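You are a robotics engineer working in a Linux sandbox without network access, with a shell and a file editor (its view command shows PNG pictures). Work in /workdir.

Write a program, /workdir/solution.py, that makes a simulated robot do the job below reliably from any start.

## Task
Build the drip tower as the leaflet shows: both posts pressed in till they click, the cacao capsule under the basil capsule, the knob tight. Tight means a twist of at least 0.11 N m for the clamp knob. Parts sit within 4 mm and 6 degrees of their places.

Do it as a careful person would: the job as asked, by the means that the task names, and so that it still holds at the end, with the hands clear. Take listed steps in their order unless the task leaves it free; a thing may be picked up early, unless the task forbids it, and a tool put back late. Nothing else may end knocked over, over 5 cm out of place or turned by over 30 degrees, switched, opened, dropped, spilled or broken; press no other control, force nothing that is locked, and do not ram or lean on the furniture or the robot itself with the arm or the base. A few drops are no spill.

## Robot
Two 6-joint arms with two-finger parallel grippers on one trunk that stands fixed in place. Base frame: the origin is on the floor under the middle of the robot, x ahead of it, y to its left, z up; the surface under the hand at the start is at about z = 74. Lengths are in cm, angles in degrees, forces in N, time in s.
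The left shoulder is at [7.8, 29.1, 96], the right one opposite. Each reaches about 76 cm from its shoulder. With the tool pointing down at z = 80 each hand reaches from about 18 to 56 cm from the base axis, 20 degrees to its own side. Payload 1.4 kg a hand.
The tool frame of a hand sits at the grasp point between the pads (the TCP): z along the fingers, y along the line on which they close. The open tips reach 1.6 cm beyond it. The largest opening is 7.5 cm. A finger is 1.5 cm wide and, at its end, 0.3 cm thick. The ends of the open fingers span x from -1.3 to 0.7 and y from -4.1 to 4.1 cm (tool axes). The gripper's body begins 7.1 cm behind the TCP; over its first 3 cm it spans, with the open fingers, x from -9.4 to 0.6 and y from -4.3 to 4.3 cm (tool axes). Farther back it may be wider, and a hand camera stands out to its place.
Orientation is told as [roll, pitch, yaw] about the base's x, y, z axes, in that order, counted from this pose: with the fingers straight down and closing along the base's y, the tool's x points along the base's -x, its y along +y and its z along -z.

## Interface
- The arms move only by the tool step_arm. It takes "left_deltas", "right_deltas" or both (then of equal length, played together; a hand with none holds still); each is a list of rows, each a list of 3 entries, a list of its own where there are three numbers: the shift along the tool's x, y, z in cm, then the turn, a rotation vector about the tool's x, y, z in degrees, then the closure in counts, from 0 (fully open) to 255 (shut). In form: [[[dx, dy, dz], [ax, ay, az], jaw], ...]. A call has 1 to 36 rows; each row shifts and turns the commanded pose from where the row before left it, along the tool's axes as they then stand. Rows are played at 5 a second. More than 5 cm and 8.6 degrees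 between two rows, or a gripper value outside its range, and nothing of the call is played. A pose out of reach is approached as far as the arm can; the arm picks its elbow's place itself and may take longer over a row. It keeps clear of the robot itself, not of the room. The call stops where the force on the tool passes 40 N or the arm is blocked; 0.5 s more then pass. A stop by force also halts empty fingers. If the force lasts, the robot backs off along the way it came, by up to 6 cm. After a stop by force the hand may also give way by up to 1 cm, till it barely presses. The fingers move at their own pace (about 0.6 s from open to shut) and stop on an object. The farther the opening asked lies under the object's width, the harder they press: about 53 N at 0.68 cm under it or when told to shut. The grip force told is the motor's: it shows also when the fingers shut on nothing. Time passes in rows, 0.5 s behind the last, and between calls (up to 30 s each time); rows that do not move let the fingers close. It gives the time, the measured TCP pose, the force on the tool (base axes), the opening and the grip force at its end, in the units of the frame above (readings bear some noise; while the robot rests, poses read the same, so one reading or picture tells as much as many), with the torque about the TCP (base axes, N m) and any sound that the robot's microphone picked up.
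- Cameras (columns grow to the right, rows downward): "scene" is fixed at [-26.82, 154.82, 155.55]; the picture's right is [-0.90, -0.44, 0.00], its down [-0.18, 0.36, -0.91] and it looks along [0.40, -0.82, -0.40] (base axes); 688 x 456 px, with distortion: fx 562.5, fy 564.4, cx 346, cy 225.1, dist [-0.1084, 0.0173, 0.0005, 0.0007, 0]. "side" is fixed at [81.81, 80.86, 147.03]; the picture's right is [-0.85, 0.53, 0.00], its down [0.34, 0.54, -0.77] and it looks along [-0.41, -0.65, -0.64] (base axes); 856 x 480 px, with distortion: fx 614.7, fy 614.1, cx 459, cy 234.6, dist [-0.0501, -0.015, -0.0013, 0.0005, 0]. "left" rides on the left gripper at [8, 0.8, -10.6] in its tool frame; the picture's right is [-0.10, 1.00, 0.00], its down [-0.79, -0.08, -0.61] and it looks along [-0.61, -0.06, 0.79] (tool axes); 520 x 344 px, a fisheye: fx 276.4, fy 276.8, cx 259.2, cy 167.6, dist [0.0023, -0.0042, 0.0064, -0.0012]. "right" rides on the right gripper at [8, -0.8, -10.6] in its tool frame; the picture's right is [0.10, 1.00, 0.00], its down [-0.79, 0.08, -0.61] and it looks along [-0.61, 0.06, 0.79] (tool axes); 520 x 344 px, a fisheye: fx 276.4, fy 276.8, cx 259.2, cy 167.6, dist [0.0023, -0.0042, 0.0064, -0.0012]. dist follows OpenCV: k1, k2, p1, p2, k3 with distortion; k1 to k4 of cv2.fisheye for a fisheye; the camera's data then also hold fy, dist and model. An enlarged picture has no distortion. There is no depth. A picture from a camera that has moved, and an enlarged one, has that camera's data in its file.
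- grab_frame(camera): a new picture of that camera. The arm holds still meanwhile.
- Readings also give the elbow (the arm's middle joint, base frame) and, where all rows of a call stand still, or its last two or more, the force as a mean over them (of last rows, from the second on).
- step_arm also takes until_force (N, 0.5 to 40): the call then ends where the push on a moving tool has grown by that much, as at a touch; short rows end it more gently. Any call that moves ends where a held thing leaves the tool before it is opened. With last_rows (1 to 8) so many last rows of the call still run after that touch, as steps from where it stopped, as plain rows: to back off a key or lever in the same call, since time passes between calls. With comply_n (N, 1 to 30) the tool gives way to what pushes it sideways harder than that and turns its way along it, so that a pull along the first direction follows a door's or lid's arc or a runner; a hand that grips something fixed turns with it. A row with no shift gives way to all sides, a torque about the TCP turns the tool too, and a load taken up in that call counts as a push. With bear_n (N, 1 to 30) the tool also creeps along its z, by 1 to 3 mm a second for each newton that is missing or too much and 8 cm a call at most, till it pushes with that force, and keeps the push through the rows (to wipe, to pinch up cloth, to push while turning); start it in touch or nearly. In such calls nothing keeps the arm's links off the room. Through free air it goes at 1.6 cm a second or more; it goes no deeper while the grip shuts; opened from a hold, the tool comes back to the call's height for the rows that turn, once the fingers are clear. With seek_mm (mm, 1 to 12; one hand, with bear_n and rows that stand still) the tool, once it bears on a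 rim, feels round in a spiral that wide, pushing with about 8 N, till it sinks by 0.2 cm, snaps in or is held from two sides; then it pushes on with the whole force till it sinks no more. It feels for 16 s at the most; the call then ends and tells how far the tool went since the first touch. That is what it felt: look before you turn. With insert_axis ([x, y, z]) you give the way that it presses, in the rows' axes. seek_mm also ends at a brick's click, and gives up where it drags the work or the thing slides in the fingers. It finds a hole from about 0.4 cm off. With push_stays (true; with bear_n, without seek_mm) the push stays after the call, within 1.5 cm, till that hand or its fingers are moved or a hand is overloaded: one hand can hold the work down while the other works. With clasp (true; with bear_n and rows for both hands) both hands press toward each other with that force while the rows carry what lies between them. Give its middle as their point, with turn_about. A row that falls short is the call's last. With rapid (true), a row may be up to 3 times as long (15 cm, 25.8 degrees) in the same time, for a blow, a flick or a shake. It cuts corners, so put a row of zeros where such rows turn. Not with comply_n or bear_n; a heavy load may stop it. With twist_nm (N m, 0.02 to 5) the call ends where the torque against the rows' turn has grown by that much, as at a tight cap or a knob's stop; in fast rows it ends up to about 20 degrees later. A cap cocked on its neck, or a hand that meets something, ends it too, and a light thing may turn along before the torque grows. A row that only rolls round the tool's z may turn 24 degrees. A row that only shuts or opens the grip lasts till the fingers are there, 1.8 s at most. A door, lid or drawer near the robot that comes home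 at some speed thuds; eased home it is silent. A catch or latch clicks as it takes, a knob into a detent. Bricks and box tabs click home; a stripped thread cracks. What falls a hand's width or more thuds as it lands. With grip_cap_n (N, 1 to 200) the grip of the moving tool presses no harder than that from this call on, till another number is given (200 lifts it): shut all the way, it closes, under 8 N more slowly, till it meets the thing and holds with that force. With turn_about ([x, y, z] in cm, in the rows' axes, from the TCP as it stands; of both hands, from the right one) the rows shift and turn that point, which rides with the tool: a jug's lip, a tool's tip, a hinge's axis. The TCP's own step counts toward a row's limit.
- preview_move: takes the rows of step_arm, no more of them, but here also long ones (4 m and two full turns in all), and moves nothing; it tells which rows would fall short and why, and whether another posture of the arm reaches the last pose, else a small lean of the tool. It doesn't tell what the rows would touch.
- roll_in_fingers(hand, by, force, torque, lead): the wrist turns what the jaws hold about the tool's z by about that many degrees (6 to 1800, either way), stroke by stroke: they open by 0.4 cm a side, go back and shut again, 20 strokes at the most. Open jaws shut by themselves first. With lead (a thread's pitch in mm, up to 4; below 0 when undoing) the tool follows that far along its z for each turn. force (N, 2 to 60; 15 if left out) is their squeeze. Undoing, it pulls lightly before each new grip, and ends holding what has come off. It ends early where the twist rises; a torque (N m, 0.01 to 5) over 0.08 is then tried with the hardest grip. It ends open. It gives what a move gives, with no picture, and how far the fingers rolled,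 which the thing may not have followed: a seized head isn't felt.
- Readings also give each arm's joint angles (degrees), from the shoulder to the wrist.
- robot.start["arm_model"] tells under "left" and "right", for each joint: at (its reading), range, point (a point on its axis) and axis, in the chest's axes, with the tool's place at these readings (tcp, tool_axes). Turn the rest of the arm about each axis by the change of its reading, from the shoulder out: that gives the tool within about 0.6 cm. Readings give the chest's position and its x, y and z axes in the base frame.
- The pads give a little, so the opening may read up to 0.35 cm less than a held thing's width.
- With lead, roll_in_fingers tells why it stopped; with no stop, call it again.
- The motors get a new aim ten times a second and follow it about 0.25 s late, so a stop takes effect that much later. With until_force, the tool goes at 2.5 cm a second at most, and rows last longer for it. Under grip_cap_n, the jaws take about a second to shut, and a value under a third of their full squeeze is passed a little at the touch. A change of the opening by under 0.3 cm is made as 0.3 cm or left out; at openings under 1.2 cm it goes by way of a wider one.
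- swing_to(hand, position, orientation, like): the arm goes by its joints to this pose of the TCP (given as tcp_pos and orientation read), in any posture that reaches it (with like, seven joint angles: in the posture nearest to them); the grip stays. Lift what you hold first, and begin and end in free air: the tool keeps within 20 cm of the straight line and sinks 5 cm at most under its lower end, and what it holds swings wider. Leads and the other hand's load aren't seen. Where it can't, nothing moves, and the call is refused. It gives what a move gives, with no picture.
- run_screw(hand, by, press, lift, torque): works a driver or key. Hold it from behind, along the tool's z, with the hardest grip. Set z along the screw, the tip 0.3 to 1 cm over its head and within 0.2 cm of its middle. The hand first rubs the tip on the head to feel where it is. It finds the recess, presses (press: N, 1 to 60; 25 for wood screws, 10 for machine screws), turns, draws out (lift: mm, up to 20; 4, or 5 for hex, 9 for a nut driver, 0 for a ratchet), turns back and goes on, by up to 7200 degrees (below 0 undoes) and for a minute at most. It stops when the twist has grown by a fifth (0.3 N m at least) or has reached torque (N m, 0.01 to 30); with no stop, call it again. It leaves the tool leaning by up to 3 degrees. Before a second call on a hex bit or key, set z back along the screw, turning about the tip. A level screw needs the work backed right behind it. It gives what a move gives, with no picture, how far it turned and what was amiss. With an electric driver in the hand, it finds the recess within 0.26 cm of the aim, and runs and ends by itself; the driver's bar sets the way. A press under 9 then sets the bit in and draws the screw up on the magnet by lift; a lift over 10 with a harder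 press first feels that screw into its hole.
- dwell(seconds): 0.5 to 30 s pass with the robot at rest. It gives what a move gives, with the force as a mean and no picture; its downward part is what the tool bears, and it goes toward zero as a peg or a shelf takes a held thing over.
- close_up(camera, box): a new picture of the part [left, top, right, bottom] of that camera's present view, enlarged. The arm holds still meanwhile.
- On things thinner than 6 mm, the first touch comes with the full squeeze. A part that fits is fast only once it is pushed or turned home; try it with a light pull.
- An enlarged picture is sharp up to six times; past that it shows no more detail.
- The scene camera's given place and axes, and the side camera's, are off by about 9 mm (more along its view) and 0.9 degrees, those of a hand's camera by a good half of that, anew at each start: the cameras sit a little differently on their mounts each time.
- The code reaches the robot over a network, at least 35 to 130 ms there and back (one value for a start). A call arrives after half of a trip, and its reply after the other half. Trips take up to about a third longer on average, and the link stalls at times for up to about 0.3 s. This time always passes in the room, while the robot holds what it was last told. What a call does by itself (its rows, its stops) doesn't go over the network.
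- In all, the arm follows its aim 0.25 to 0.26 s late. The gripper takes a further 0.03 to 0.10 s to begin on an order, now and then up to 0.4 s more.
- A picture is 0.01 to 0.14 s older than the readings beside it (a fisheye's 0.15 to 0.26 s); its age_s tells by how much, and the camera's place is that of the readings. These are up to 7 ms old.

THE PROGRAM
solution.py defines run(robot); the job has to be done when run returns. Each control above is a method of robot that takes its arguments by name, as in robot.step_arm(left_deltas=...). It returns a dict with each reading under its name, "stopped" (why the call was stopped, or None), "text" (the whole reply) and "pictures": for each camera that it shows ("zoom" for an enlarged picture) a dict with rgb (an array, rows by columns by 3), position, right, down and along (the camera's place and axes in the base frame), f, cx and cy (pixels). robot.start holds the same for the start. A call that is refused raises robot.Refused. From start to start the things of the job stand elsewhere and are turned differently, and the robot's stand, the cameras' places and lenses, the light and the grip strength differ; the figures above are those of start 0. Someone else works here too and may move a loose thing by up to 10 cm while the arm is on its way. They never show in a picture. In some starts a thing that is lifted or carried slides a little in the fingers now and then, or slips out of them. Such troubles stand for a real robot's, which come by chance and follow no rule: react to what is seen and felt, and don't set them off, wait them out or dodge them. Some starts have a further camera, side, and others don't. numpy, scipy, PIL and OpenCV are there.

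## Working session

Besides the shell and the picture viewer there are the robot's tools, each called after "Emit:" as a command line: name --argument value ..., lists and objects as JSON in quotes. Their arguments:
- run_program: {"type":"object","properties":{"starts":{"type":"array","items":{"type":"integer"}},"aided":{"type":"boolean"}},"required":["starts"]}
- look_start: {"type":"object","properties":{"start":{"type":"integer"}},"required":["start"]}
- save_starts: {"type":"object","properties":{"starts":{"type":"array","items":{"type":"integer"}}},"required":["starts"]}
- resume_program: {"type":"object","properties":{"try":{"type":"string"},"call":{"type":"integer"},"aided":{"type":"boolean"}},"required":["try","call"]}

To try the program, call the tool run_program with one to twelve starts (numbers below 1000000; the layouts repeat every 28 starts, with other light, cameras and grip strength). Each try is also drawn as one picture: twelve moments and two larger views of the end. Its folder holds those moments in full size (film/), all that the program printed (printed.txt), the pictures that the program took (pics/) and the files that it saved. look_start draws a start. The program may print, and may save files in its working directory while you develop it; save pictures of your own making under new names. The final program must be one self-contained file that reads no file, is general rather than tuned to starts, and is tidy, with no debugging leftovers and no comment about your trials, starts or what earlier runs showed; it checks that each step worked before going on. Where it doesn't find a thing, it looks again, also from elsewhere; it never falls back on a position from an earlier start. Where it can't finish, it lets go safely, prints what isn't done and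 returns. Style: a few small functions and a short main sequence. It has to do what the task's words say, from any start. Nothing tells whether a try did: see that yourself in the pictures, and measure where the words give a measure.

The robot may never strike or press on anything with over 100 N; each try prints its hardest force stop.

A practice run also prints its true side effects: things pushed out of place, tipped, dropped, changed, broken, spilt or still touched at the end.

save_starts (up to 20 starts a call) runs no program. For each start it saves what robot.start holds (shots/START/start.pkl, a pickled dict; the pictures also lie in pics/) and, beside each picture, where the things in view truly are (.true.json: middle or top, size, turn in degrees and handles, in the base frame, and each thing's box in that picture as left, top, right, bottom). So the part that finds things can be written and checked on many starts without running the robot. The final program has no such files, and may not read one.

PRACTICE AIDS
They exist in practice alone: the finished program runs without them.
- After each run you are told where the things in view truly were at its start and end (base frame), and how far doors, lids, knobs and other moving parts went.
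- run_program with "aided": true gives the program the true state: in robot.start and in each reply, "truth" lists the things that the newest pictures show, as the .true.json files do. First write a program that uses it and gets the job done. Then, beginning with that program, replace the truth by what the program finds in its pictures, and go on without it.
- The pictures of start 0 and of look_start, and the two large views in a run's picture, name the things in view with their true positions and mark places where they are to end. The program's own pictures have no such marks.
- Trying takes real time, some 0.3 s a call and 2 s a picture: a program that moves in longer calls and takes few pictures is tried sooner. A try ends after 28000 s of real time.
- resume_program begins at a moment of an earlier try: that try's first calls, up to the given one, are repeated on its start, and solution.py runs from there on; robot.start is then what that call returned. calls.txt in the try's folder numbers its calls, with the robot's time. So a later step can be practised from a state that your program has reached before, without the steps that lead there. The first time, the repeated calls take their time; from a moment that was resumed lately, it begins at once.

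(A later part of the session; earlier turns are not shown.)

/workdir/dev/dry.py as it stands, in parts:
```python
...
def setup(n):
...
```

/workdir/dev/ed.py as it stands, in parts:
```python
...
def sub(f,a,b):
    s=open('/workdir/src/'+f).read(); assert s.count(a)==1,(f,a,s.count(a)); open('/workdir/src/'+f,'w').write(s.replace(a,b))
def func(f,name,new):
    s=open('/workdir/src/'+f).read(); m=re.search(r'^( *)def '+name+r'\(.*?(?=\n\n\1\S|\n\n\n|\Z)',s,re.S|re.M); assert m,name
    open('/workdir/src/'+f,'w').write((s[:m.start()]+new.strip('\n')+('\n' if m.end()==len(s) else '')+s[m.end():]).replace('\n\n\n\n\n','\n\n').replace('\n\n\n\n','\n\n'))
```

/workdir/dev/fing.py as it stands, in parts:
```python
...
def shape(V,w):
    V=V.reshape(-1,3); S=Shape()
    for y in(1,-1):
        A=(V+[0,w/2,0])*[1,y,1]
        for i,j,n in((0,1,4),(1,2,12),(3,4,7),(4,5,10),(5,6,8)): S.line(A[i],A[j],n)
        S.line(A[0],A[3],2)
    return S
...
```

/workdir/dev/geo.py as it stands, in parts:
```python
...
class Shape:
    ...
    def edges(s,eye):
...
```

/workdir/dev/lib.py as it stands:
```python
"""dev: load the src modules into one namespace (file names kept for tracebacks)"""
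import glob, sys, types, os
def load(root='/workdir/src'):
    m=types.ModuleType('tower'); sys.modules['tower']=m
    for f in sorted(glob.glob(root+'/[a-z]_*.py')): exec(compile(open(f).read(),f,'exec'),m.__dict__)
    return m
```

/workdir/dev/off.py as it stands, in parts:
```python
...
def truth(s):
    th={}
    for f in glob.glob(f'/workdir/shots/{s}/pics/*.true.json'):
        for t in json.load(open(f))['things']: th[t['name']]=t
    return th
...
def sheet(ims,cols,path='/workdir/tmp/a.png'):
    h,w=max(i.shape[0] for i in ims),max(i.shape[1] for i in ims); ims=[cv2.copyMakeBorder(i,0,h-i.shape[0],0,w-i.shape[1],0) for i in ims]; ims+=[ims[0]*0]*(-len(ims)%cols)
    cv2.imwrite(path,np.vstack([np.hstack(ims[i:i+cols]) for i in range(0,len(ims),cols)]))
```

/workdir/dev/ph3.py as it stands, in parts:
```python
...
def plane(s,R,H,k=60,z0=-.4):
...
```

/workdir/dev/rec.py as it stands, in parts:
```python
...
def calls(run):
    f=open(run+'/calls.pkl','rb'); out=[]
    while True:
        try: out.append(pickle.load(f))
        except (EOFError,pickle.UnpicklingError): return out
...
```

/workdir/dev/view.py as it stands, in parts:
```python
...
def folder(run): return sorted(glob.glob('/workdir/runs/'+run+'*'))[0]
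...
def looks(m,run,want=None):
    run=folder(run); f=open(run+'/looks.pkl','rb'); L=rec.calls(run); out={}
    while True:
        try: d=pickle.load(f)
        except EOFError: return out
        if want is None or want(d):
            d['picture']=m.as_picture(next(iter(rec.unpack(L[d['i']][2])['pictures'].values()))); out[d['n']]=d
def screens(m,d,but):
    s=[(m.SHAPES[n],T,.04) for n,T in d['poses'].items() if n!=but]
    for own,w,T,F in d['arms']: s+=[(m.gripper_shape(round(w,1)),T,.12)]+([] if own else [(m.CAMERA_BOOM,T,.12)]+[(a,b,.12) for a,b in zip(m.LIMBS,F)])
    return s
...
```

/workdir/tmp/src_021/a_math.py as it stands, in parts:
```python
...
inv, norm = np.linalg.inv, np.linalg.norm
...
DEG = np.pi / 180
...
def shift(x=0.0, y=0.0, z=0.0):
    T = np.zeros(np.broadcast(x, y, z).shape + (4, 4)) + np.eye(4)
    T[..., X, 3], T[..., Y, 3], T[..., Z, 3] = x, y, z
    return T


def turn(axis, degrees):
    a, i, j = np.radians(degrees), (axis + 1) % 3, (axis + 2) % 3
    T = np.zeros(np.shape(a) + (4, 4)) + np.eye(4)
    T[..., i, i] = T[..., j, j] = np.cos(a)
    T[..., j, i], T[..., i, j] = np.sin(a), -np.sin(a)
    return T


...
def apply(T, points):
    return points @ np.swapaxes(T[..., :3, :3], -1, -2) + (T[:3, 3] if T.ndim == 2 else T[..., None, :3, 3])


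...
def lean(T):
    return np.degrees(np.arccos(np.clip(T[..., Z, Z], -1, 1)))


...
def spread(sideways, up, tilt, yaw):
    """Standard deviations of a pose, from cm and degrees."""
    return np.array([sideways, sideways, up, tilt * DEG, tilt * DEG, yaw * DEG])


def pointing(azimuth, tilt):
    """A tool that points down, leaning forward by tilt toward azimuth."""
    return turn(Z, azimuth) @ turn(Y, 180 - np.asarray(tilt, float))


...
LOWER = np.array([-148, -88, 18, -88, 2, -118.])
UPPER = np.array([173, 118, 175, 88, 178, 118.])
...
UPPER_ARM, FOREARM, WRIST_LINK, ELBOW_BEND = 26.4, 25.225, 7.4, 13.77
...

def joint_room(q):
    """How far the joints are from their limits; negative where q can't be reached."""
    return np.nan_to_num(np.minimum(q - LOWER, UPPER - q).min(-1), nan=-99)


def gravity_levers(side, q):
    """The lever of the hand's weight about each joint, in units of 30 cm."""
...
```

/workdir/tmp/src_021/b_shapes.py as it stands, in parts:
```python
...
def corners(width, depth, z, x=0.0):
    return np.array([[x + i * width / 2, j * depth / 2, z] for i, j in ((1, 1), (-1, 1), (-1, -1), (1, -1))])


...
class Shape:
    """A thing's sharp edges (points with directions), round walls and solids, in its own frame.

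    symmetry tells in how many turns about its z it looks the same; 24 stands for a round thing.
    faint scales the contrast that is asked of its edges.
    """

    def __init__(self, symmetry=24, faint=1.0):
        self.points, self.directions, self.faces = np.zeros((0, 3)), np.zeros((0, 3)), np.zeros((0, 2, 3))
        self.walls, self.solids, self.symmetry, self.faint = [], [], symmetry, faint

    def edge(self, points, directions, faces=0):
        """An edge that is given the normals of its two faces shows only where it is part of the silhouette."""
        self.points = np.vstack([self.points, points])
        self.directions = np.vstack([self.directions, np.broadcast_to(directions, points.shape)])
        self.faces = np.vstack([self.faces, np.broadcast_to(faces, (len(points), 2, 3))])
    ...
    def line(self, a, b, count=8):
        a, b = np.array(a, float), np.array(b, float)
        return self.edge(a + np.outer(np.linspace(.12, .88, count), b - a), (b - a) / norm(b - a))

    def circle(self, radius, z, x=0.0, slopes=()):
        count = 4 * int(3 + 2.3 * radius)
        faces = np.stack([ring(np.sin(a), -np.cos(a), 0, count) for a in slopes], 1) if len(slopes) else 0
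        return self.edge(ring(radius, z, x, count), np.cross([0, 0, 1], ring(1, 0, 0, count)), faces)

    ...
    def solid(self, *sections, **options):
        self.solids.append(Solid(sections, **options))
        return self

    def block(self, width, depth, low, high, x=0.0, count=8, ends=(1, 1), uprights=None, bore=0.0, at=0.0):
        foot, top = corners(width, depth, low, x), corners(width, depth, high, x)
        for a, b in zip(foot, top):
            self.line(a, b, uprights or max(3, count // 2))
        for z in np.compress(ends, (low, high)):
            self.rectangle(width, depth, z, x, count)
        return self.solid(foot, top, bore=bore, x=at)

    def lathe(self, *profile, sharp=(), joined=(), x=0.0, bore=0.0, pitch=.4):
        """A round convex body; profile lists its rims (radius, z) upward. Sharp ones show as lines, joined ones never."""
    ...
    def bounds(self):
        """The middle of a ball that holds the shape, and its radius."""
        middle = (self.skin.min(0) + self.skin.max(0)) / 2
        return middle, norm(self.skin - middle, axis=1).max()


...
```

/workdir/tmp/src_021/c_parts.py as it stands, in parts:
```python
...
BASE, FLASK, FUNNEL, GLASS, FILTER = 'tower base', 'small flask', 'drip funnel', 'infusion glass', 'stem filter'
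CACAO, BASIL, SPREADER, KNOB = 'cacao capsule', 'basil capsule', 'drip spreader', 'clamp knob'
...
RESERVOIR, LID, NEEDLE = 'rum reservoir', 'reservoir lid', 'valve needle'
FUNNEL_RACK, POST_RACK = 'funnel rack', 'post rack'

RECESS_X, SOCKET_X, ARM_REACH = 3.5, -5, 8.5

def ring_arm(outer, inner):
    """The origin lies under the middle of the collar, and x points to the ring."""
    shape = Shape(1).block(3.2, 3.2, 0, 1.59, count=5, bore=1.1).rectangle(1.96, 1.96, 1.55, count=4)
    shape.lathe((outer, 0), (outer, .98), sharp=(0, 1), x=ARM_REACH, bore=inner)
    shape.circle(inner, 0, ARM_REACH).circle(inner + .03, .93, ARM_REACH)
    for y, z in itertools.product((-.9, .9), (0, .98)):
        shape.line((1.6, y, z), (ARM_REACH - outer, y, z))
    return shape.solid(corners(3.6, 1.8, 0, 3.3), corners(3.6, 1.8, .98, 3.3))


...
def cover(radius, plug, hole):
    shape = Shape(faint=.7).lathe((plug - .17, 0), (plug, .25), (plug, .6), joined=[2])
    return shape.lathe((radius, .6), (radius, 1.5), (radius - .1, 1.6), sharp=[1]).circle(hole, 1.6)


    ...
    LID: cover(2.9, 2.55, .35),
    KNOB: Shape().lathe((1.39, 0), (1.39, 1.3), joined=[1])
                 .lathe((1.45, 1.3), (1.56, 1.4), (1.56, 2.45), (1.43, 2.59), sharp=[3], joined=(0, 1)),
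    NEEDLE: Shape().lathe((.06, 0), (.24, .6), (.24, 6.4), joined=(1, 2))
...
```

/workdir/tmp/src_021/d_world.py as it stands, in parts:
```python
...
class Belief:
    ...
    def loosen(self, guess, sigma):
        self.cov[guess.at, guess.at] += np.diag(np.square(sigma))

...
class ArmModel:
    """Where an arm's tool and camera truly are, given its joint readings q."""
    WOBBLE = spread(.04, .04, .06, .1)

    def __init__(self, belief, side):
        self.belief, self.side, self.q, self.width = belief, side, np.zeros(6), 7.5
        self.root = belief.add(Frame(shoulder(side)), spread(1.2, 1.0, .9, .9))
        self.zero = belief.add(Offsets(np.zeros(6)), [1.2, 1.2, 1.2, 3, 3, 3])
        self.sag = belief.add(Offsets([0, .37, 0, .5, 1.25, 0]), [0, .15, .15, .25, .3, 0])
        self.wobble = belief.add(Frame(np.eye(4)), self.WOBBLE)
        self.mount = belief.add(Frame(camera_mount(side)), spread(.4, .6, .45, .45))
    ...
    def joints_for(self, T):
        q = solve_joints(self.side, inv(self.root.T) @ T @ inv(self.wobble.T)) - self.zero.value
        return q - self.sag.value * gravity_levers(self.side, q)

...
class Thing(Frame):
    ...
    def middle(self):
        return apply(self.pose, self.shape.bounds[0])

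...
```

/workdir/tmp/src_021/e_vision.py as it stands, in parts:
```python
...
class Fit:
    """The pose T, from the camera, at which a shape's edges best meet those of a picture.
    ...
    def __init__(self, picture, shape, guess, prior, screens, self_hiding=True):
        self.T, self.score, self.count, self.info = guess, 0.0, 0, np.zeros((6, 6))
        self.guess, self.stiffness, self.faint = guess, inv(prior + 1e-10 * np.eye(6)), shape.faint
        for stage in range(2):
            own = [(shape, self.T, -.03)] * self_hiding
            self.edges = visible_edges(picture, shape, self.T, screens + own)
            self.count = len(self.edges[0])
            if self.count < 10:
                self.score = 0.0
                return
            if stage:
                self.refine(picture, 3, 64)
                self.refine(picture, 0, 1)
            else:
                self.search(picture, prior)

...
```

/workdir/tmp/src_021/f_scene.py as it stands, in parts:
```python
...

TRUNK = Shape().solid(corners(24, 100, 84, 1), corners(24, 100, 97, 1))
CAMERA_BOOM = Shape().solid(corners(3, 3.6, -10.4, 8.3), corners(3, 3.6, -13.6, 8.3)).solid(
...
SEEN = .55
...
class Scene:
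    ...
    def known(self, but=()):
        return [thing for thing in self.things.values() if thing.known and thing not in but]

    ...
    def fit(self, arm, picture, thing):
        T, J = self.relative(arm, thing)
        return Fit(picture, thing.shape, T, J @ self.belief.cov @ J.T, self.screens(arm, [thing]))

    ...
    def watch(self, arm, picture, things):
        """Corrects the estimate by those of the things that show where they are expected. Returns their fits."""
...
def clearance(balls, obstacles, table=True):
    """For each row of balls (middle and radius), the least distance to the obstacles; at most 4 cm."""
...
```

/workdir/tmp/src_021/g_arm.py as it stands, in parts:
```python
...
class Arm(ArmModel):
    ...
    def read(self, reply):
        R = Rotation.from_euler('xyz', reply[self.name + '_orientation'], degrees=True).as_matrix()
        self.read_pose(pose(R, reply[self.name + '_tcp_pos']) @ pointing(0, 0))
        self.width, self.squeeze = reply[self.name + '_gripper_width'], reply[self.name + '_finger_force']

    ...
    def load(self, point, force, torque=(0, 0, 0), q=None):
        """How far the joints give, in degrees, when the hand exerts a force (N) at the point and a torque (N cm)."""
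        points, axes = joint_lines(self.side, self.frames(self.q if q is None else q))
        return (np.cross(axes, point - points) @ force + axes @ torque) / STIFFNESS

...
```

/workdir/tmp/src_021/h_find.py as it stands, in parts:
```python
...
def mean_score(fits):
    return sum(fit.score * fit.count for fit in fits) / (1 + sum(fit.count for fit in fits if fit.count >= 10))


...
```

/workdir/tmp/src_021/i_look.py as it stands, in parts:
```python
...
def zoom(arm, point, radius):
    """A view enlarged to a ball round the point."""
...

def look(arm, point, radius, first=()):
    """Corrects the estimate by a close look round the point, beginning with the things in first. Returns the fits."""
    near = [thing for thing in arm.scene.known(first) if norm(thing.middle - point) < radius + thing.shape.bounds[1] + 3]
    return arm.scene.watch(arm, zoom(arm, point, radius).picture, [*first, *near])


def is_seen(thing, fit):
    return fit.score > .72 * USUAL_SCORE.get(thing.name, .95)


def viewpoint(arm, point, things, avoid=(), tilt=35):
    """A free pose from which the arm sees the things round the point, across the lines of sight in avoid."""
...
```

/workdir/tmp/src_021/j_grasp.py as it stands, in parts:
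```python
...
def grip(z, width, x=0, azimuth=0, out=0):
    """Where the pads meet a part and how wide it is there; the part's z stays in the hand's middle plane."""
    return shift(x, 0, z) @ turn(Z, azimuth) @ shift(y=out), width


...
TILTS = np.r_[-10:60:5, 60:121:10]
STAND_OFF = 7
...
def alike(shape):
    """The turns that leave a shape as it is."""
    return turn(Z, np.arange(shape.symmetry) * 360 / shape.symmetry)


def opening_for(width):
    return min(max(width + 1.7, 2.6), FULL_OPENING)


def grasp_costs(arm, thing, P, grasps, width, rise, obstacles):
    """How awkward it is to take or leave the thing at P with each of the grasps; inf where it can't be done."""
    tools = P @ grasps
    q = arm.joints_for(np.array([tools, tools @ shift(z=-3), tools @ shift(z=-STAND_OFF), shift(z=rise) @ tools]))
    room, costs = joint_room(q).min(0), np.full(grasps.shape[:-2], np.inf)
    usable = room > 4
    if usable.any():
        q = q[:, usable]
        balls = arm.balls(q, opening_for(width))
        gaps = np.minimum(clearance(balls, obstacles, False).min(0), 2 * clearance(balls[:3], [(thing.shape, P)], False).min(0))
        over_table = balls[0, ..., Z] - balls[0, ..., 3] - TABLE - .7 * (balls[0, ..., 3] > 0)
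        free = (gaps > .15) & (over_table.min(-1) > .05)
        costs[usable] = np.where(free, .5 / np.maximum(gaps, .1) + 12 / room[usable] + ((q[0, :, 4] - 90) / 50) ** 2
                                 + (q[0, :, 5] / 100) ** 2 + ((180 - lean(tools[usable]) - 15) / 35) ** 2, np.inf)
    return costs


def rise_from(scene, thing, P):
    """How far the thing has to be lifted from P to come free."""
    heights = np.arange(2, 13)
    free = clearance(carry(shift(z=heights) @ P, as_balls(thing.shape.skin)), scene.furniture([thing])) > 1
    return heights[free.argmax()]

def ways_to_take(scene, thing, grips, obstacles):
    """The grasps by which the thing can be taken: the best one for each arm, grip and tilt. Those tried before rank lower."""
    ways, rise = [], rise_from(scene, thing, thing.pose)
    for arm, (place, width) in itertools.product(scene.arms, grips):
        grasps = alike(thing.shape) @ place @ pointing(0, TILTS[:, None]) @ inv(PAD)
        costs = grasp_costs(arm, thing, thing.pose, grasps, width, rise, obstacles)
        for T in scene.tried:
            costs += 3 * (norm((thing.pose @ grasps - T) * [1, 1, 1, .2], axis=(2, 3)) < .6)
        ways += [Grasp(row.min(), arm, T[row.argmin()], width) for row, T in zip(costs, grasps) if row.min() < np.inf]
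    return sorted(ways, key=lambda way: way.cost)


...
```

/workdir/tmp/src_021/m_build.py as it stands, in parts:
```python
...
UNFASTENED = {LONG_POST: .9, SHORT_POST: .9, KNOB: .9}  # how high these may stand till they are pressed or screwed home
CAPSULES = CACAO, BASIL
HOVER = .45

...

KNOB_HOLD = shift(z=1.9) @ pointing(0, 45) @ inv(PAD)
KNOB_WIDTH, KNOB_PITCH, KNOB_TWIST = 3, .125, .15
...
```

```bash
cd /workdir/dev; export OMP_NUM_THREADS=1 OPENBLAS_NUM_THREADS=1; sed -i "s/if want is None or want(d):/if (want is None or want(d)) and L[d['i']][2].get('pictures'):/" view.py
cat > t20b.py <<'E'
import pickle,glob,numpy as np,collections
np.set_printoptions(precision=2,suppress=True,linewidth=220,legacy='1.25')
S=collections.defaultdict(list)
for f in glob.glob('/workdir/tmp/t20_*.pkl'):
    for k,v in pickle.load(open(f,'rb')).items(): S[k]+=v
for k in sorted(S):
    a=np.array(S[k]); P=lambda c,q:np.nanpercentile(a[:,c],q)
    print(f'{k[0][:14]:14}',int(k[1]),len(a),'mag',P(0,[10,90]).round(),'old',P(1,[5,50]),'clear',P(2,[5,50]),'half',P(3,[5,50]),'false',P(4,[50,95]),P(5,[50,95]))
E
(python t20.py 021_start17 021_start2 021_start9 & python t20.py 021_start29 021_start32 021_start12; wait); python t20b.py
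```

```text
basil capsule  0 26 mag [25. 54.] old [0.87 0.93] clear [0.7  0.88] half [0.7  0.85] false [0.23 0.47] [0.25 0.58]
basil capsule  1 35 mag [36. 54.] old [0.91 0.96] clear [0.91 0.96] half [0.89 0.92] false [0.26 0.55] [0.31 0.6 ]
cacao capsule  0 69 mag [15. 53.] old [0.77 0.93] clear [0.63 0.82] half [0.61 0.78] false [0.3  0.69] [0.34 0.73]
cacao capsule  1 37 mag [40. 54.] old [0.87 0.95] clear [0.87 0.95] half [0.85 0.93] false [0.24 0.76] [0.25 0.66]
clamp knob     0 17 mag [37. 62.] old [0.65 0.78] clear [0.65 0.78] half [0.79 0.85] false [0.15 0.35] [0.21 0.51]
clamp knob     1 13 mag [39. 42.] old [0.85 0.93] clear [0.85 0.93] half [0.89 0.95] false [0.25 0.51] [0.32 0.61]
drip funnel    0 8 mag [34. 47.] old [0.74 0.82] clear [0.74 0.82] half [0.72 0.81] false [0.33 0.68] [0.37 0.64]
drip funnel    1 13 mag [38. 43.] old [0.77 0.88] clear [0.77 0.88] half [0.69 0.82] false [0.26 0.48] [0.28 0.56]
drip spreader  0 10 mag [12. 48.] old [0.48 0.88] clear [0.48 0.88] half [0.53 0.9 ] false [0.13 0.29] [0.22 0.37]
drip spreader  1 12 mag [38. 43.] old [0.8  0.89] clear [0.8  0.89] half [0.71 0.87] false [0.25 0.46] [0.35 0.48]
funnel rack    0 8 mag [42. 64.] old [0.82 0.93] clear [0.82 0.93] half [0.85 0.97] false [0.26 0.65] [0.33 0.73]
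infusion glass 0 30 mag [34. 41.] old [0.77 0.86] clear [0.77 0.86] half [0.66 0.77] false [0.37 0.64] [0.45 0.66]
infusion glass 1 11 mag [41. 48.] old [0.75 0.88] clear [0.75 0.88] half [0.8  0.85] false [0.4  0.47] [0.43 0.59]
large ring arm 0 57 mag [17. 36.] old [0.76 0.85] clear [0.64 0.84] half [0.73 0.87] false [0.33 0.56] [0.34 0.63]
large ring arm 1 40 mag [14. 55.] old [0.54 0.86] clear [0.54 0.86] half [0.66 0.9 ] false [0.31 0.56] [0.42 0.71]
long post      0 30 mag [23. 42.] old [0.74 0.88] clear [0.74 0.88] half [0.8 0.9] false [0.36 0.71] [0.41 0.69]
long post      1 17 mag [39. 49.] old [0.88 0.95] clear [0.88 0.95] half [0.87 0.93] false [0.22 0.64] [0.22 0.73]
post rack      0 13 mag [15. 34.] old [0.92 1.  ] clear [0.92 1.  ] half [0.9  0.96] false [0.39 0.89] [0.4  0.87]
reservoir lid  0 15 mag [36. 41.] old [0.78 0.83] clear [0.78 0.84] half [0.86 0.9 ] false [0.2  0.48] [0.3  0.56]
reservoir lid  1 24 mag [39. 44.] old [0.79 0.88] clear [0.79 0.88] half [0.73 0.89] false [0.39 0.5 ] [0.42 0.61]
rum reservoir  0 28 mag [37. 41.] old [0.65 0.86] clear [0.65 0.86] half [0.65 0.83] false [0.33 0.62] [0.42 0.73]
rum reservoir  1 11 mag [39. 47.] old [0.72 0.78] clear [0.72 0.78] half [0.72 0.79] false [0.35 0.59] [0.43 0.63]
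short post     0 38 mag [29. 39.] old [0.8  0.92] clear [0.8  0.92] half [0.85 0.94] false [0.39 0.68] [0.44 0.69]
short post     1 10 mag [39. 44.] old [0.91 0.94] clear [0.91 0.94] half [0.87 0.93] false [0.34 0.75] [0.37 0.67]
small flask    0 23 mag [33. 40.] old [0.71 0.9 ] clear [0.71 0.9 ] half [0.73 0.84] false [0.36 0.58] [0.44 0.64]
small flask    1 12 mag [37. 46.] old [0.82 0.86] clear [0.82 0.86] half [0.78 0.83] false [0.42 0.67] [0.45 0.72]
small ring arm 0 29 mag [19. 39.] old [0.78 0.87] clear [0.64 0.86] half [0.7  0.87] false [0.37 0.7 ] [0.51 0.78]
small ring arm 1 19 mag [24. 55.] old [0.5  0.79] clear [0.5  0.79] half [0.68 0.86] false [0.34 0.45] [0.39 0.54]
stem filter    0 114 mag [31. 42.] old [0.78 0.9 ] clear [0.7  0.83] half [0.69 0.83] false [0.4  0.69] [0.43 0.76]
stem filter    1 11 mag [39. 41.] old [0.93 0.97] clear [0.93 0.97] half [0.88 0.95] false [0.49 0.66] [0.54 0.71]
tower base     0 80 mag [11. 37.] old [0.77 0.96] clear [0.61 0.93] half [0.63 0.87] false [0.49 0.85] [0.48 0.84]
valve needle   0 11 mag [35. 37.] old [0.9  0.95] clear [0.9  0.94] half [0.91 0.97] false [0.25 0.7 ] [0.25 0.71]
valve needle   1 12 mag [33. 42.] old [0.96 0.99] clear [0.96 0.99] half [0.98 1.  ] false [0.35 0.64] [0.53 0.74]
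```

```bash
cd /workdir/dev; export OMP_NUM_THREADS=1 OPENBLAS_NUM_THREADS=1; python - <<'E'
import view,rec,numpy as np
np.set_printoptions(precision=2,suppress=True,linewidth=220,legacy='1.25')
m=view.lib.load(); L=rec.calls(view.folder('021_start17'))
for i in range(608,634):
    k,a,r=L[i]; print(i,k,list(a)[:1],r.get('t'),r.get('left_joint angles'),r.get('left_wrist_force'),r.get('stopped'))
D=view.looks(m,'021_start17',lambda d:d['n'] in(623,627,632))
for n,d in D.items():
    for name in (m.SMALL_ARM,m.GLASS,m.FUNNEL):
        T=d['poses'][name]; f=m.Fit(d['picture'],m.SHAPES[name],T,np.diag(m.spread(.4,.4,.5,.5)**2),view.screens(m,d,name)); print(n,name,f.score,(f.T-T)[:3,3])
E
```

```text
608 step_arm ['right_deltas'] 818.0 [41.4, -24.9, 0.0, 129.8, 18.8, 81.8, -4.6] [0.2, 0.3, 0.7] None
609 step_arm ['right_deltas'] 819.1 [41.4, -24.9, 0.0, 129.8, 18.8, 81.8, -4.6] [1.2, 0.2, 1.1] None
610 step_arm ['right_deltas'] 821.7 [41.4, -24.9, 0.0, 129.8, 18.8, 81.8, -4.6] [0.8, -0.4, -0.9] None
611 dwell ['seconds'] 822.8 [41.4, -24.9, 0.0, 129.8, 18.8, 81.8, -4.6] [0.2, 0.6, 0.2] None
612 close_up ['camera'] None None None None
613 close_up ['camera'] None None None None
614 step_arm ['left_deltas'] 828.2 [18.2, 7.9, 0.0, 125.1, 10.9, 29.0, -51.3] [-2.8, 1.4, -0.1] None
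615 step_arm ['right_deltas'] 832.1 [18.2, 7.9, 0.0, 125.1, 10.9, 29.0, -51.4] [-1.0, 0.3, -0.4] None
616 dwell ['seconds'] 833.2 [18.2, 7.9, 0.0, 125.1, 10.9, 29.0, -51.4] [-0.9, 0.5, 0.6] None
617 close_up ['camera'] None None None None
618 close_up ['camera'] None None None None
619 step_arm ['left_deltas'] 842.3 [81.2, 2.0, 0.0, 90.2, 80.6, 119.9, 55.4] [0.9, 0.9, -0.8] None
620 step_arm ['left_deltas'] 844.7 [75.4, 19.6, 0.0, 75.1, 79.5, 133.0, 83.3] [-0.8, 0.6, -0.4] None
621 step_arm ['right_deltas'] 847.6 [75.4, 19.6, 0.0, 75.1, 79.5, 133.0, 83.3] [-0.6, 0.9, -0.3] None
622 dwell ['seconds'] 848.7 [75.4, 19.6, 0.0, 75.1, 79.5, 133.0, 83.3] [0.2, 1.4, -1.5] None
623 close_up ['camera'] None None None None
624 close_up ['camera'] None None None None
625 dwell ['seconds'] 850.6 [75.4, 19.6, 0.0, 75.0, 79.5, 133.0, 83.3] [0.3, 1.2, 0.2] None
626 dwell ['seconds'] 852.2 [75.4, 19.6, 0.0, 75.0, 79.5, 133.0, 83.3] [-0.7, 0.6, -0.1] None
627 close_up ['camera'] None None None None
628 close_up ['camera'] None None None None
629 step_arm ['left_deltas'] 858.9 [32.6, 6.9, 0.0, 96.4, 49.6, 63.4, -41.5] [-1.0, 1.6, -2.5] None
630 step_arm ['right_deltas'] 862.6 [32.5, 6.9, 0.0, 96.4, 49.6, 63.3, -41.6] [-1.3, 1.1, -0.8] None
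631 dwell ['seconds'] 863.7 [32.5, 6.9, 0.0, 96.4, 49.6, 63.3, -41.6] [-0.5, 1.6, -0.8] None
632 close_up ['camera'] None None None None
633 close_up ['camera'] None None None None
623 small ring arm 0.8639498592826087 [0.   0.22 0.15]
623 infusion glass 0.7394256141201591 [-0.03  0.11  0.21]
623 drip funnel 0.9158093148526557 [-0.01  0.29  0.15]
627 small ring arm 0.8598062209055516 [-0.    0.24  0.19]
627 infusion glass 0.6595210090255659 [-0.04  0.06  0.93]
627 drip funnel 0.9132225212707977 [-0.03  0.3   0.18]
632 small ring arm 0.8578621083230162 [ 0.04 -0.08  0.19]
632 infusion glass 0.7627461710142259 [-0.05 -0.    0.07]
632 drip funnel 0.8019879089695874 [ 0.03  0.02 -0.07]
```

```bash
cd /workdir/dev; export OMP_NUM_THREADS=1 OPENBLAS_NUM_THREADS=1; python - <<'E'
from ed import *
# elbow room
func('a_math.py','joint_room','''
def joint_room(q):
    """How far the joints are from their limits, negative where q can't be reached; 1 cm of reach counts as 8 degrees."""
    reserve = (UPPER_ARM + FOREARM) * (1 - np.cos((q[..., 2] - ELBOW_BEND) * DEG / 2))
    return np.nan_to_num(np.minimum(np.minimum(q - LOWER, UPPER - q).min(-1), 8 * reserve), nan=-99)
''')
# shapes
sub('b_shapes.py','''    faint scales the contrast that is asked of its edges.
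    """

    def __init__(self, symmetry=24, faint=1.0):''','''    faint scales the contrast that is asked of its edges; they look sharp at up to detail pixels per cm.
    """

    def __init__(self, symmetry=24, faint=1.0, detail=55):''')
sub('b_shapes.py','self.walls, self.solids, self.symmetry, self.faint = [], [], symmetry, faint','self.walls, self.solids, self.symmetry, self.faint, self.detail = [], [], symmetry, faint, detail')
sub('c_parts.py','shape = Shape(1).block(3.2','shape = Shape(1, detail=33).block(3.2')
sub('c_parts.py','shape = Shape(faint=.7).lathe((plug','shape = Shape(faint=.7, detail=33).lathe((plug')
sub('c_parts.py','''    KNOB: Shape().lathe((1.39, 0), (1.39, 1.3), joined=[1])
                 .lathe(''','''    KNOB: Shape(detail=33).lathe((1.39, 0), (1.39, 1.3), joined=[1])
                          .lathe(''')
sub('c_parts.py',"FUNNEL_RACK, POST_RACK = 'funnel rack', 'post rack'\n","FUNNEL_RACK, POST_RACK = 'funnel rack', 'post rack'\nCAPSULES = CACAO, BASIL\n")
sub('m_build.py','CAPSULES = CACAO, BASIL\n','')
sub('e_vision.py','''shape.faint
        for stage''','''shape.faint
        while picture.focal[0] > shape.detail * norm(apply(guess, shape.bounds[0])) > 50:
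            picture = picture.half
        for stage''')
sub('d_world.py','WOBBLE = spread(.04, .04, .06, .1)','WOBBLE = spread(.06, .06, .1, .15)')
sub('f_scene.py','''        return Fit(picture, thing.shape, T, J @ self.belief.cov @ J.T, self.screens(arm, [thing]))''',
'''        clear = [thing, self[GLASS]] if thing.name in CAPSULES else [thing]
        return Fit(picture, thing.shape, T, J @ self.belief.cov @ J.T, self.screens(arm, clear))''')
sub('f_scene.py','TRUNK = Shape().solid(corners(24, 100, 84, 1), corners(24, 100, 97, 1))','TRUNK = Shape().solid(corners(26, 88, 79, 3.5), corners(26, 88, 86, 3.5)).solid(corners(18, 70, 86, 2), corners(18, 70, 100, 2))')
func('i_look.py','look','''
def look(arm, point, radius, first=()):
    """Corrects the estimate by a close look round the point, beginning with the things in first. Returns the fits."""
    scene, picture = arm.scene, zoom(arm, point, radius).picture
    near = [thing for thing in scene.known(first) if norm(thing.middle - point) < radius + thing.shape.bounds[1] + 3]
    fits = scene.watch(arm, picture, [*first, *near])
    if mean_score(fits.values()) < SEEN:
        scene.belief.loosen(arm.wobble, 4 * arm.WOBBLE)
        fits = scene.watch(arm, picture, [*first, *near])
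    return fits
''')
E
grep -n "grip(" ../src/j_grasp.py
```

```text
5:def grip(z, width, x=0, azimuth=0, out=0):
11:    return [grip(.75, 1.7, neck, azimuth) for azimuth in (0, 180)] + [grip(.9, 3.1, 0, azimuth) for azimuth in (90, -90)]
15:    return [grip(.75, .73, ARM_REACH, azimuth, out) for azimuth in range(0, 360, 20) for out in (radius, -radius)
20:    FLASK: (25, [grip(2.7, 5.7), grip(6.1, 3.1)]), FUNNEL: (20, [grip(2.6, 4.9)]), GLASS: (25, [grip(5.5, 5.14)]),
21:    RESERVOIR: (25, [grip(5.2, 5.72), grip(6.2, 5.72)]), FILTER: (25, [grip(6.4, .5)]), CACAO: (15, [grip(1.6, 4.28)]),
22:    BASIL: (15, [grip(1.6, 4.28)]), SPREADER: (20, [grip(1.1, 5.15)]), LID: (20, [grip(1.1, 5.7)]),
23:    KNOB: (30, [grip(1.9, 3)]), NEEDLE: (20, [grip(7.45, 1.65)]), SMALL_ARM: (60, arm_grips(3.4)),
24:    LARGE_ARM: (60, arm_grips(3.2)), LONG_POST: (60, [grip(z, 2.7) for z in (7, 9.5, 12)]),
25:    SHORT_POST: (60, [grip(z, 2.7) for z in (6, 8.5)])}
```

```bash
cd /workdir/dev; export OMP_NUM_THREADS=1 OPENBLAS_NUM_THREADS=1; python - <<'E'
from ed import *
s=open('/workdir/src/j_grasp.py').read()
a=s.index('def grip('); b=s.index('TILTS =')
s=s[:a]+'''def grip(z, width, x=0, azimuth=0, out=0):
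    """How far down a part the fingertips go, and how wide it is there; its z stays in the hand's middle plane."""
    return shift(x, 0, z) @ turn(Z, azimuth) @ shift(y=out), width


def pinch(tilt):
    """The tool at a tilt, with the lowest point of its fingertips level with the origin."""
    return shift(z=.37 * np.cos(tilt * DEG) + .7 * np.abs(np.sin(tilt * DEG))) @ pointing(0, tilt) @ inv(PAD)


def arm_grips(neck):
    return [grip(.2, 1.7, neck, azimuth) for azimuth in (0, 180)] + [grip(.3, 3.1, 0, azimuth) for azimuth in (90, -90)]


def ring_grips(radius):
    return [grip(.2, .73, ARM_REACH, azimuth, out) for azimuth in range(0, 360, 20) for out in (radius, -radius)
            if out * np.sin(azimuth * DEG) < 2]


GRIPS = {  # the squeeze and the grips
    FLASK: (25, [grip(2.1, 5.7), grip(5.5, 3.1)]), FUNNEL: (20, [grip(2, 4.9)]), GLASS: (25, [grip(4.85, 5.14)]),
    RESERVOIR: (25, [grip(4.55, 5.72), grip(5.55, 5.72)]), FILTER: (25, [grip(5.8, .5)]), CACAO: (15, [grip(.95, 4.28)]),
    BASIL: (15, [grip(.95, 4.28)]), SPREADER: (20, [grip(.75, 5.15)]), LID: (20, [grip(.75, 5.7)]),
    KNOB: (30, [grip(1.3, 3)]), NEEDLE: (20, [grip(6.8, 1.65)]), SMALL_ARM: (60, arm_grips(3.4)),
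    LARGE_ARM: (60, arm_grips(3.2)), LONG_POST: (60, [grip(z, 2.7) for z in (6.4, 8.9, 11.4)]),
    SHORT_POST: (60, [grip(z, 2.7) for z in (5.4, 7.9)])}
ROUGH_GRIPS = {SMALL_ARM: ring_grips(3.1), LARGE_ARM: ring_grips(3.4)}  # good enough for a move on the table
'''+s[b:]
open('/workdir/src/j_grasp.py','w').write(s)
sub('j_grasp.py','alike(thing.shape) @ place @ pointing(0, TILTS[:, None]) @ inv(PAD)','alike(thing.shape) @ place @ pinch(TILTS[:, None])')
func('j_grasp.py','grasp_costs','''
def grasp_costs(arm, thing, P, grasps, width, rise, obstacles):
    """How awkward it is to take or leave the thing at P with each of the grasps; inf where it can't be done.

    Once the thing is in the hand, less room is asked for.
    """
    tools, spare = P @ grasps, -.3 if thing.holder else .15
    q = arm.joints_for(np.array([tools, tools @ shift(z=-3), tools @ shift(z=-STAND_OFF), shift(z=rise) @ tools]))
    room, costs = joint_room(q).min(0), np.full(grasps.shape[:-2], np.inf)
    usable = room > (.5 if thing.holder else 4)
    if usable.any():
        q = q[:, usable]
        balls = arm.balls(q, opening_for(width))
        gaps = clearance(balls, obstacles, False).min(0)
        if not thing.holder:
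            gaps = np.minimum(gaps, 2 * clearance(balls[:3], [(thing.shape, P)], False).min(0))
        over_table = balls[0, ..., Z] - balls[0, ..., 3] - TABLE - .7 * (balls[0, ..., 3] > 0)
        free = (gaps > spare) & (over_table.min(-1) > spare - .1)
        costs[usable] = np.where(free, .5 / np.maximum(gaps, .1) + 12 / room[usable] + ((q[0, :, 4] - 90) / 50) ** 2
                                 + (q[0, :, 5] / 100) ** 2 + ((180 - lean(tools[usable]) - 15) / 35) ** 2, np.inf)
    return costs
''')
sub('m_build.py',"KNOB_HOLD = shift(z=1.9) @ pointing(0, 45) @ inv(PAD)","KNOB_HOLD = shift(z=1.14) @ pinch(45)")
E
cat layouts.py; (python dry.py 0 1 2 3 4 5 6 7 8 9 > ../tmp/d1.txt & python dry.py 10 11 12 13 14 15 16 17 18 19 > ../tmp/d2.txt; wait); cat ../tmp/d1.txt ../tmp/d2.txt | cut -c1-700
```

```text
from parts0 import *
import json,glob
def truth(s):
    th={}
    for f in glob.glob(f'/workdir/shots/{s}/pics/*.true.json'):
        for t in json.load(open(f))['things']: th[t['name']]=t
    return th
if __name__=='__main__':
  S=shapes(pickle.load(open('ba.pkl','rb'))[0]); ims=[]; k=3.6
  for s in range(20):
    B=bodies(truth(s)); im=np.full((int(72*k),int(125*k),3),235,np.uint8); px=lambda X:np.c_[(68-X[:,1])*k,(86-X[:,0])*k].astype(np.int32)
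    for x in(20,30,40,50,60,70,80): cv2.line(im,*map(tuple,px(np.array([[x,70],[x,-60]])).tolist()),(215,215,215))
    cv2.line(im,*map(tuple,px(np.array([[10,0],[90,0]])).tolist()),(215,215,215))
    for y in(30,-30): cv2.circle(im,tuple(px(np.array([[6,y]]))[0].tolist()),int(48*k),(200,170,120))
    for n in list(S)[::-1]:
        P=apply(B[n],S[n].P); c={'tower base':(40,90,170),'basil capsule':(0,160,0),'large ring arm':(0,170,220),'rum reservoir':(0,170,220),'small flask':(200,120,0),'stem filter':(200,0,200)}.get(n,(90,90,90))
        for u in px(P): cv2.circle(im,tuple(u.tolist()),1,c,-1)
    cv2.putText(im,str(s),(4,16),0,.6,(0,0,255),2); im[-1]=0; im[:,-1]=0; ims.append(im)
  cv2.imwrite('../tmp/a.png',np.vstack([np.hstack(ims[i:i+4]) for i in range(0,20,4)]))
0 13s small:r15(1) >(48,-29) large:r20(3) >(45,-44) drag:l10x24 flask:l20(1) funne:l25(1) long:r40(3) small:r20(2) short:r35(3) glass:l25(2) filte:l50(5) cacao:r20(2) basil:l25(2) sprea:l25(2) large:r30(3) knob:r35(2) reser:l30(2) lid:l35(3) needl:r40(4)
1 11s small:r15(1) >(42,-38) large:r15(2) >(51,-17) drag:l10x15 flask:l20(1) funne:l50(4) long:r35(2) small:r20(2) short:r40(3) glass:l25(2) filte:l25(2) cacao:r20(2) basil:r25(2) sprea:l25(2) large:r30(3) knob:l40(2) reser:l30(2) lid:l35(3) needl:r45(4)
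2 13s small:r15(1) >(42,-26) drag:r25x24 flask:l20(1) funne:l25(1) long:r50(4) small:r20(2) short:r50(4) glass:l45(4) filte:l25(2) cacao:r20(2) basil:r20(2) sprea:l25(2) large:r35(7) >(48,-20) large:r30(3) knob:r35(2) reser:l30(2) lid:l35(2) needl:r50(4)
3 12s sprea:r15(1) >(37,-20) drag:r10x18 flask:r25(1) funne:l20(1) long:r20(2) small:r10(7) short:r30(2) glass:l30(2) filte:l30(2) cacao:l25(2) basil:l25(2) sprea:r20(2) large:r5(4) >(48,-44) large:r35(3) knob:l40(3) reser:l30(2) lid:l30(3) needl:r40(4)
4 14s small:r10(2) >(45,-41) drag:l15x19 flask:l20(1) funne:l20(1) long:r55(5) small:r20(2) short:r50(4) glass:l35(2) filte:l25(2) cacao:r20(2) basil:r25(2) sprea:r20(2) large:r30(2) knob:l45(3) reser:l30(2) lid:r35(2) needl:r45(4)
5 10s drag:l15x23 flask:l15(1) funne:l20(1) long:r50(4) small:l40(4) short:r35(3) glass:l35(2) filte:l25(2) cacao:r25(2) basil:r25(2) sprea:l25(2) large:r15(2) >(48,-20) large:r35(3) knob:r35(2) reser:l40(2) lid:l35(2) needl:r40(4)
6 15s knob:r15(1) >(43,-38) flask:r15(1) >(34,-44) drag:l10x17 flask:r15(1) funne:l20(1) long:r20(2) small:r15(5) short:r30(2) glass:l30(2) filte:l25(2) cacao:r30(4) basil:r25(2) sprea:l20(2) large:r35(3) knob:r35(2) reser:l30(2) lid:r35(2) needl:r40(4)
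7 10s basil:r10(1) >(34,-20) small:l10(5) >(45,43) !!small flask: the base cannot be reached !!small flask: the base cannot be reached !!small flask: the base cannot be reached !!small flask: the base cannot be reached !!small flask: the base cannot be reached !!small flask: the base cannot be reached !!small flask: the base cannot be reached !!small flask: the base cannot be reached !!small flask: the base cannot be reached FAIL the small flask could not be built in @
8 12s small:r10(2) >(42,-17) filte:l20(1) >(43,40) drag:r20x19 flask:r20(1) funne:l30(2) long:r30(2) small:r20(2) short:r30(2) glass:l25(2) filte:l25(2) cacao:r40(3) basil:r20(2) sprea:l25(2) large:r30(3) knob:r35(2) reser:l35(2) lid:l35(3) needl:r40(3)
9 12s basil:r20(1) >(43,-20) drag:l5x19 flask:l10(2) funne:l20(1) long:r35(3) small:r10(2) >(48,-35) small:r20(2) short:r30(3) glass:l25(2) filte:l25(2) cacao:r20(2) basil:r20(2) sprea:l20(2) large:l35(7) >(45,39) large:l35(4) knob:r35(2) reser:l30(2) lid:l35(2) needl:r40(4)
10 9s flask:l15(1) >(34,16) !!small flask: the base cannot be reached !!small flask: the base cannot be reached !!small flask: the base cannot be reached !!small flask: the base cannot be reached !!small flask: the base cannot be reached !!small flask: the base cannot be reached !!small flask: the base cannot be reached !!small flask: the base cannot be reached !!small flask: the base cannot be reached FAIL the small flask could not be built in @
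11 12s sprea:r15(1) >(43,-32) small:r10(2) >(45,-44) drag:l20x18 drag:l10x12 flask:l15(1) funne:l35(2) long:r35(2) small:r25(2) short:r30(2) glass:l25(2) filte:l40(3) cacao:r20(2) basil:r25(2) sprea:r20(2) !!large ring arm: the large ring arm cannot be taken from where it is !!large ring arm: the large ring arm cannot be taken from where it is !!large ring arm: the large ring arm cannot be taken from where it is !!large ring arm: the large ring arm cannot be taken from where it is !!large ring arm: the large ring arm cannot be taken from where it is !!large ring arm: the large ring arm cannot be taken from where it is !!large ring arm: the large ring arm cannot be taken from where it is !!la
12 15s flask:l15(1) >(43,43) large:r10(3) >(48,-38) drag:l10x29 flask:l20(1) funne:l25(1) long:r35(3) small:l20(3) short:r35(3) glass:l30(2) filte:l25(2) cacao:r20(2) basil:r20(2) sprea:l20(2) large:r35(3) knob:r35(2) reser:l30(2) lid:r45(4) needl:r40(4)
13 12s filte:l20(1) >(40,46) drag:l10x22 flask:l15(1) funne:l40(3) long:r30(2) small:r20(2) short:r30(2) glass:l50(4) filte:l25(2) cacao:r25(2) basil:r45(4) sprea:l25(2) large:r30(3) knob:r35(2) !!rum reservoir: the rum reservoir cannot be taken from where it is !!rum reservoir: the rum reservoir cannot be taken from where it is !!rum reservoir: the rum reservoir cannot be taken from where it is !!rum reservoir: the rum reservoir cannot be taken from where it is !!rum reservoir: the rum reservoir cannot be taken from where it is !!rum reservoir: the rum reservoir cannot be taken from where it is !!rum reservoir: the rum reservoir cannot be taken from where it is !!rum reservoir: the rum rese
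14 14s large:r5(2) >(45,-38) drag:r20x20 flask:l20(1) funne:l20(1) long:r25(2) small:r5(3) >(45,-17) small:r20(2) short:r30(2) glass:l20(2) filte:l30(2) cacao:r20(2) basil:r20(3) sprea:l20(3) large:r30(3) knob:r35(2) reser:l40(2) lid:r35(2) needl:r40(4)
15 12s lid:l15(1) >(40,22) drag:l10x25 flask:l10(1) funne:l20(1) long:r50(4) small:l25(2) short:r45(4) glass:l40(2) filte:l40(3) cacao:r25(2) basil:r20(2) sprea:l20(2) large:r40(5) knob:r35(3) reser:l30(2) lid:l35(3) needl:r45(4)
16 13s small:r20(2) >(45,-20) large:r15(2) >(57,-32) drag:l10x26 drag:r10x9 flask:r20(1) funne:l20(1) long:r30(2) small:r20(2) short:r30(2) glass:l30(2) filte:l20(3) cacao:l35(3) basil:r20(2) sprea:l25(2) large:r30(3) knob:l40(2) reser:l30(2) lid:l35(4) needl:r40(3)
17 11s drag:r10x24 flask:r20(1) funne:l25(1) long:r35(2) small:r20(3) short:r30(2) glass:l35(2) filte:l25(2) cacao:r25(2) basil:r20(2) sprea:l25(2) large:r10(2) >(48,-20) large:r35(3) knob:r35(3) reser:l30(2) lid:r35(3) needl:r40(4)
18 11s cacao:l15(1) >(40,13) drag:r15x21 flask:l20(1) funne:l40(2) long:r35(3) small:r15(4) short:r30(2) glass:l50(3) filte:r25(2) cacao:l25(2) basil:r20(2) sprea:l20(2) large:r30(5) knob:r35(2) reser:l30(2) lid:l35(2) needl:r40(4)
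19 7s drag:l15x20 drag:r10x6 flask:l20(1) funne:l25(1) long:r40(3) small:r20(2) short:r30(2) glass:r30(2) filte:l25(2) cacao:r20(2) basil:r30(3) !!drip spreader: the drip spreader cannot be taken from where it is !!drip spreader: the drip spreader cannot be taken from where it is !!drip spreader: the drip spreader cannot be taken from where it is !!drip spreader: the drip spreader cannot be taken from where it is !!drip spreader: the drip spreader cannot be taken from where it is !!drip spreader: the drip spreader cannot be taken from where it is !!drip spreader: the drip spreader cannot be taken from where it is !!drip spreader: the drip spreader cannot be taken from where it is !!drip spre
```

```bash
cd /workdir/dev; export OMP_NUM_THREADS=1 OPENBLAS_NUM_THREADS=1; cat > lay2.py <<'E'
"""top view of layouts with the present shapes"""
from dry import *
def top(sc,k=6,title=''):
    im=np.full((int(80*k),int(135*k),3),235,np.uint8); px=lambda X:np.c_[(72-X[:,1])*k,(92-X[:,0])*k].astype(np.int32)
    for x in range(20,91,10): cv2.line(im,*map(tuple,px(np.array([[x,72],[x,-63]])).tolist()),(215,215,215)); cv2.putText(im,str(x),tuple(px(np.array([[x,72]]))[0].tolist()),0,.35,(0,0,0))
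    for y in range(-60,71,10): cv2.line(im,*map(tuple,px(np.array([[10,y],[92,y]])).tolist()),(215,215,215)); cv2.putText(im,str(y),tuple(px(np.array([[13,y]]))[0].tolist()),0,.35,(0,0,0))
    for y in(30,-30):
        for r in(48,67): cv2.circle(im,tuple(px(np.array([[6,y]]))[0].tolist()),int(r*k),(200,170,120))
    for t in sc.known():
        for s in t.shape.solids: cv2.polylines(im,[cv2.convexHull(px(apply(t.pose,s.vertices)))],True,(90,90,90))
        cv2.putText(im,t.name.split()[0 if t.name in(CACAO,BASIL,LONG_POST,SHORT_POST,SMALL_ARM,LARGE_ARM) else -1][:4],tuple((px(t.middle[None])[0]-[12,0]).tolist()),0,.35,(0,0,200))
    cv2.circle(im,tuple(px(apply(sc[BASE].pose,np.array([[3.5,0,0]])))[0].tolist()),3*k,(0,90,200))
    cv2.putText(im,title,(40,20),0,.7,(0,0,255),2); return im
if __name__=='__main__': sheet([top(setup(int(n)),5,n) for n in sys.argv[1:]],2)
E
python lay2.py 7 10 11 13 19 0; python - <<'E'
from off import *
for n in range(20):
    tr=truth(n); b=tr[BASE]
    far=sorted([(round(min(np.hypot(t['centre'][0]-6,t['centre'][1]-y) for y in(30,-30))),k.split()[-1]) for k,t in tr.items() if k not in RACKED],reverse=True)[:4]
    print(n,'base',b['centre'][:2],b['yaw'],far,'xmax',max(t['centre'][0] for t in tr.values()), 'xmin',min(t['centre'][0] for t in tr.values()))
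E
```

```text
0 base [51.5, 11.1] -119.0 [(69, 'filter'), (61, 'post'), (60, 'post'), (59, 'needle')] xmax 74.6 xmin 27.8
1 base [48.4, 6.6] -167.0 [(67, 'funnel'), (62, 'needle'), (60, 'post'), (59, 'post')] xmax 71.1 xmin 33.0
2 base [53.5, 5.1] -89.0 [(67, 'glass'), (66, 'needle'), (65, 'post'), (65, 'post')] xmax 71.8 xmin 36.1
3 base [43.7, 1.6] -82.0 [(57, 'filter'), (54, 'arm'), (52, 'lid'), (50, 'glass')] xmax 60.7 xmin 24.2
4 base [54.6, 4.5] -173.0 [(67, 'post'), (64, 'post'), (61, 'needle'), (60, 'glass')] xmax 68.6 xmin 30.8
5 base [55.0, 5.7] 102.0 [(62, 'post'), (61, 'glass'), (59, 'post'), (56, 'needle')] xmax 66.8 xmin 30.2
6 base [49.3, 10.6] 176.0 [(61, 'capsule'), (56, 'glass'), (51, 'capsule'), (50, 'post')] xmax 65.2 xmin 25.1
7 base [70.7, 6.0] -88.0 [(69, 'base'), (66, 'glass'), (61, 'post'), (58, 'post')] xmax 71.8 xmin 32.4
8 base [56.4, -2.9] -180.0 [(62, 'capsule'), (57, 'funnel'), (57, 'base'), (53, 'needle')] xmax 67.5 xmin 31.4
9 base [32.5, 14.3] 179.0 [(58, 'knob'), (56, 'post'), (55, 'arm'), (53, 'filter')] xmax 63.5 xmin 25.7
10 base [63.1, 3.8] 22.0 [(67, 'post'), (65, 'lid'), (64, 'post'), (63, 'base')] xmax 72.4 xmin 39.0
11 base [54.2, 6.3] -84.0 [(69, 'arm'), (62, 'filter'), (61, 'funnel'), (56, 'post')] xmax 70.0 xmin 36.8
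12 base [53.7, 14.7] 91.0 [(58, 'post'), (58, 'glass'), (57, 'post'), (56, 'needle')] xmax 60.2 xmin 26.2
13 base [47.2, 6.9] 98.0 [(68, 'glass'), (64, 'capsule'), (63, 'funnel'), (55, 'post')] xmax 72.9 xmin 33.6
14 base [55.8, -3.6] -138.0 [(57, 'filter'), (56, 'base'), (50, 'needle'), (50, 'funnel')] xmax 60.6 xmin 23.5
15 base [52.0, 2.2] 75.0 [(65, 'post'), (63, 'post'), (63, 'filter'), (62, 'needle')] xmax 66.8 xmin 30.1
16 base [46.9, 14.9] -85.0 [(61, 'capsule'), (56, 'glass'), (54, 'post'), (51, 'post')] xmax 61.7 xmin 21.8
17 base [41.1, 6.1] -49.0 [(60, 'glass'), (56, 'post'), (55, 'post'), (54, 'needle')] xmax 59.6 xmin 24.8
18 base [53.1, 0.2] -105.0 [(67, 'glass'), (62, 'funnel'), (57, 'post'), (56, 'base')] xmax 68.2 xmin 29.7
19 base [39.2, -2.5] -39.0 [(72, 'spreader'), (63, 'reservoir'), (59, 'arm'), (58, 'post')] xmax 78.0 xmin 33.6
```

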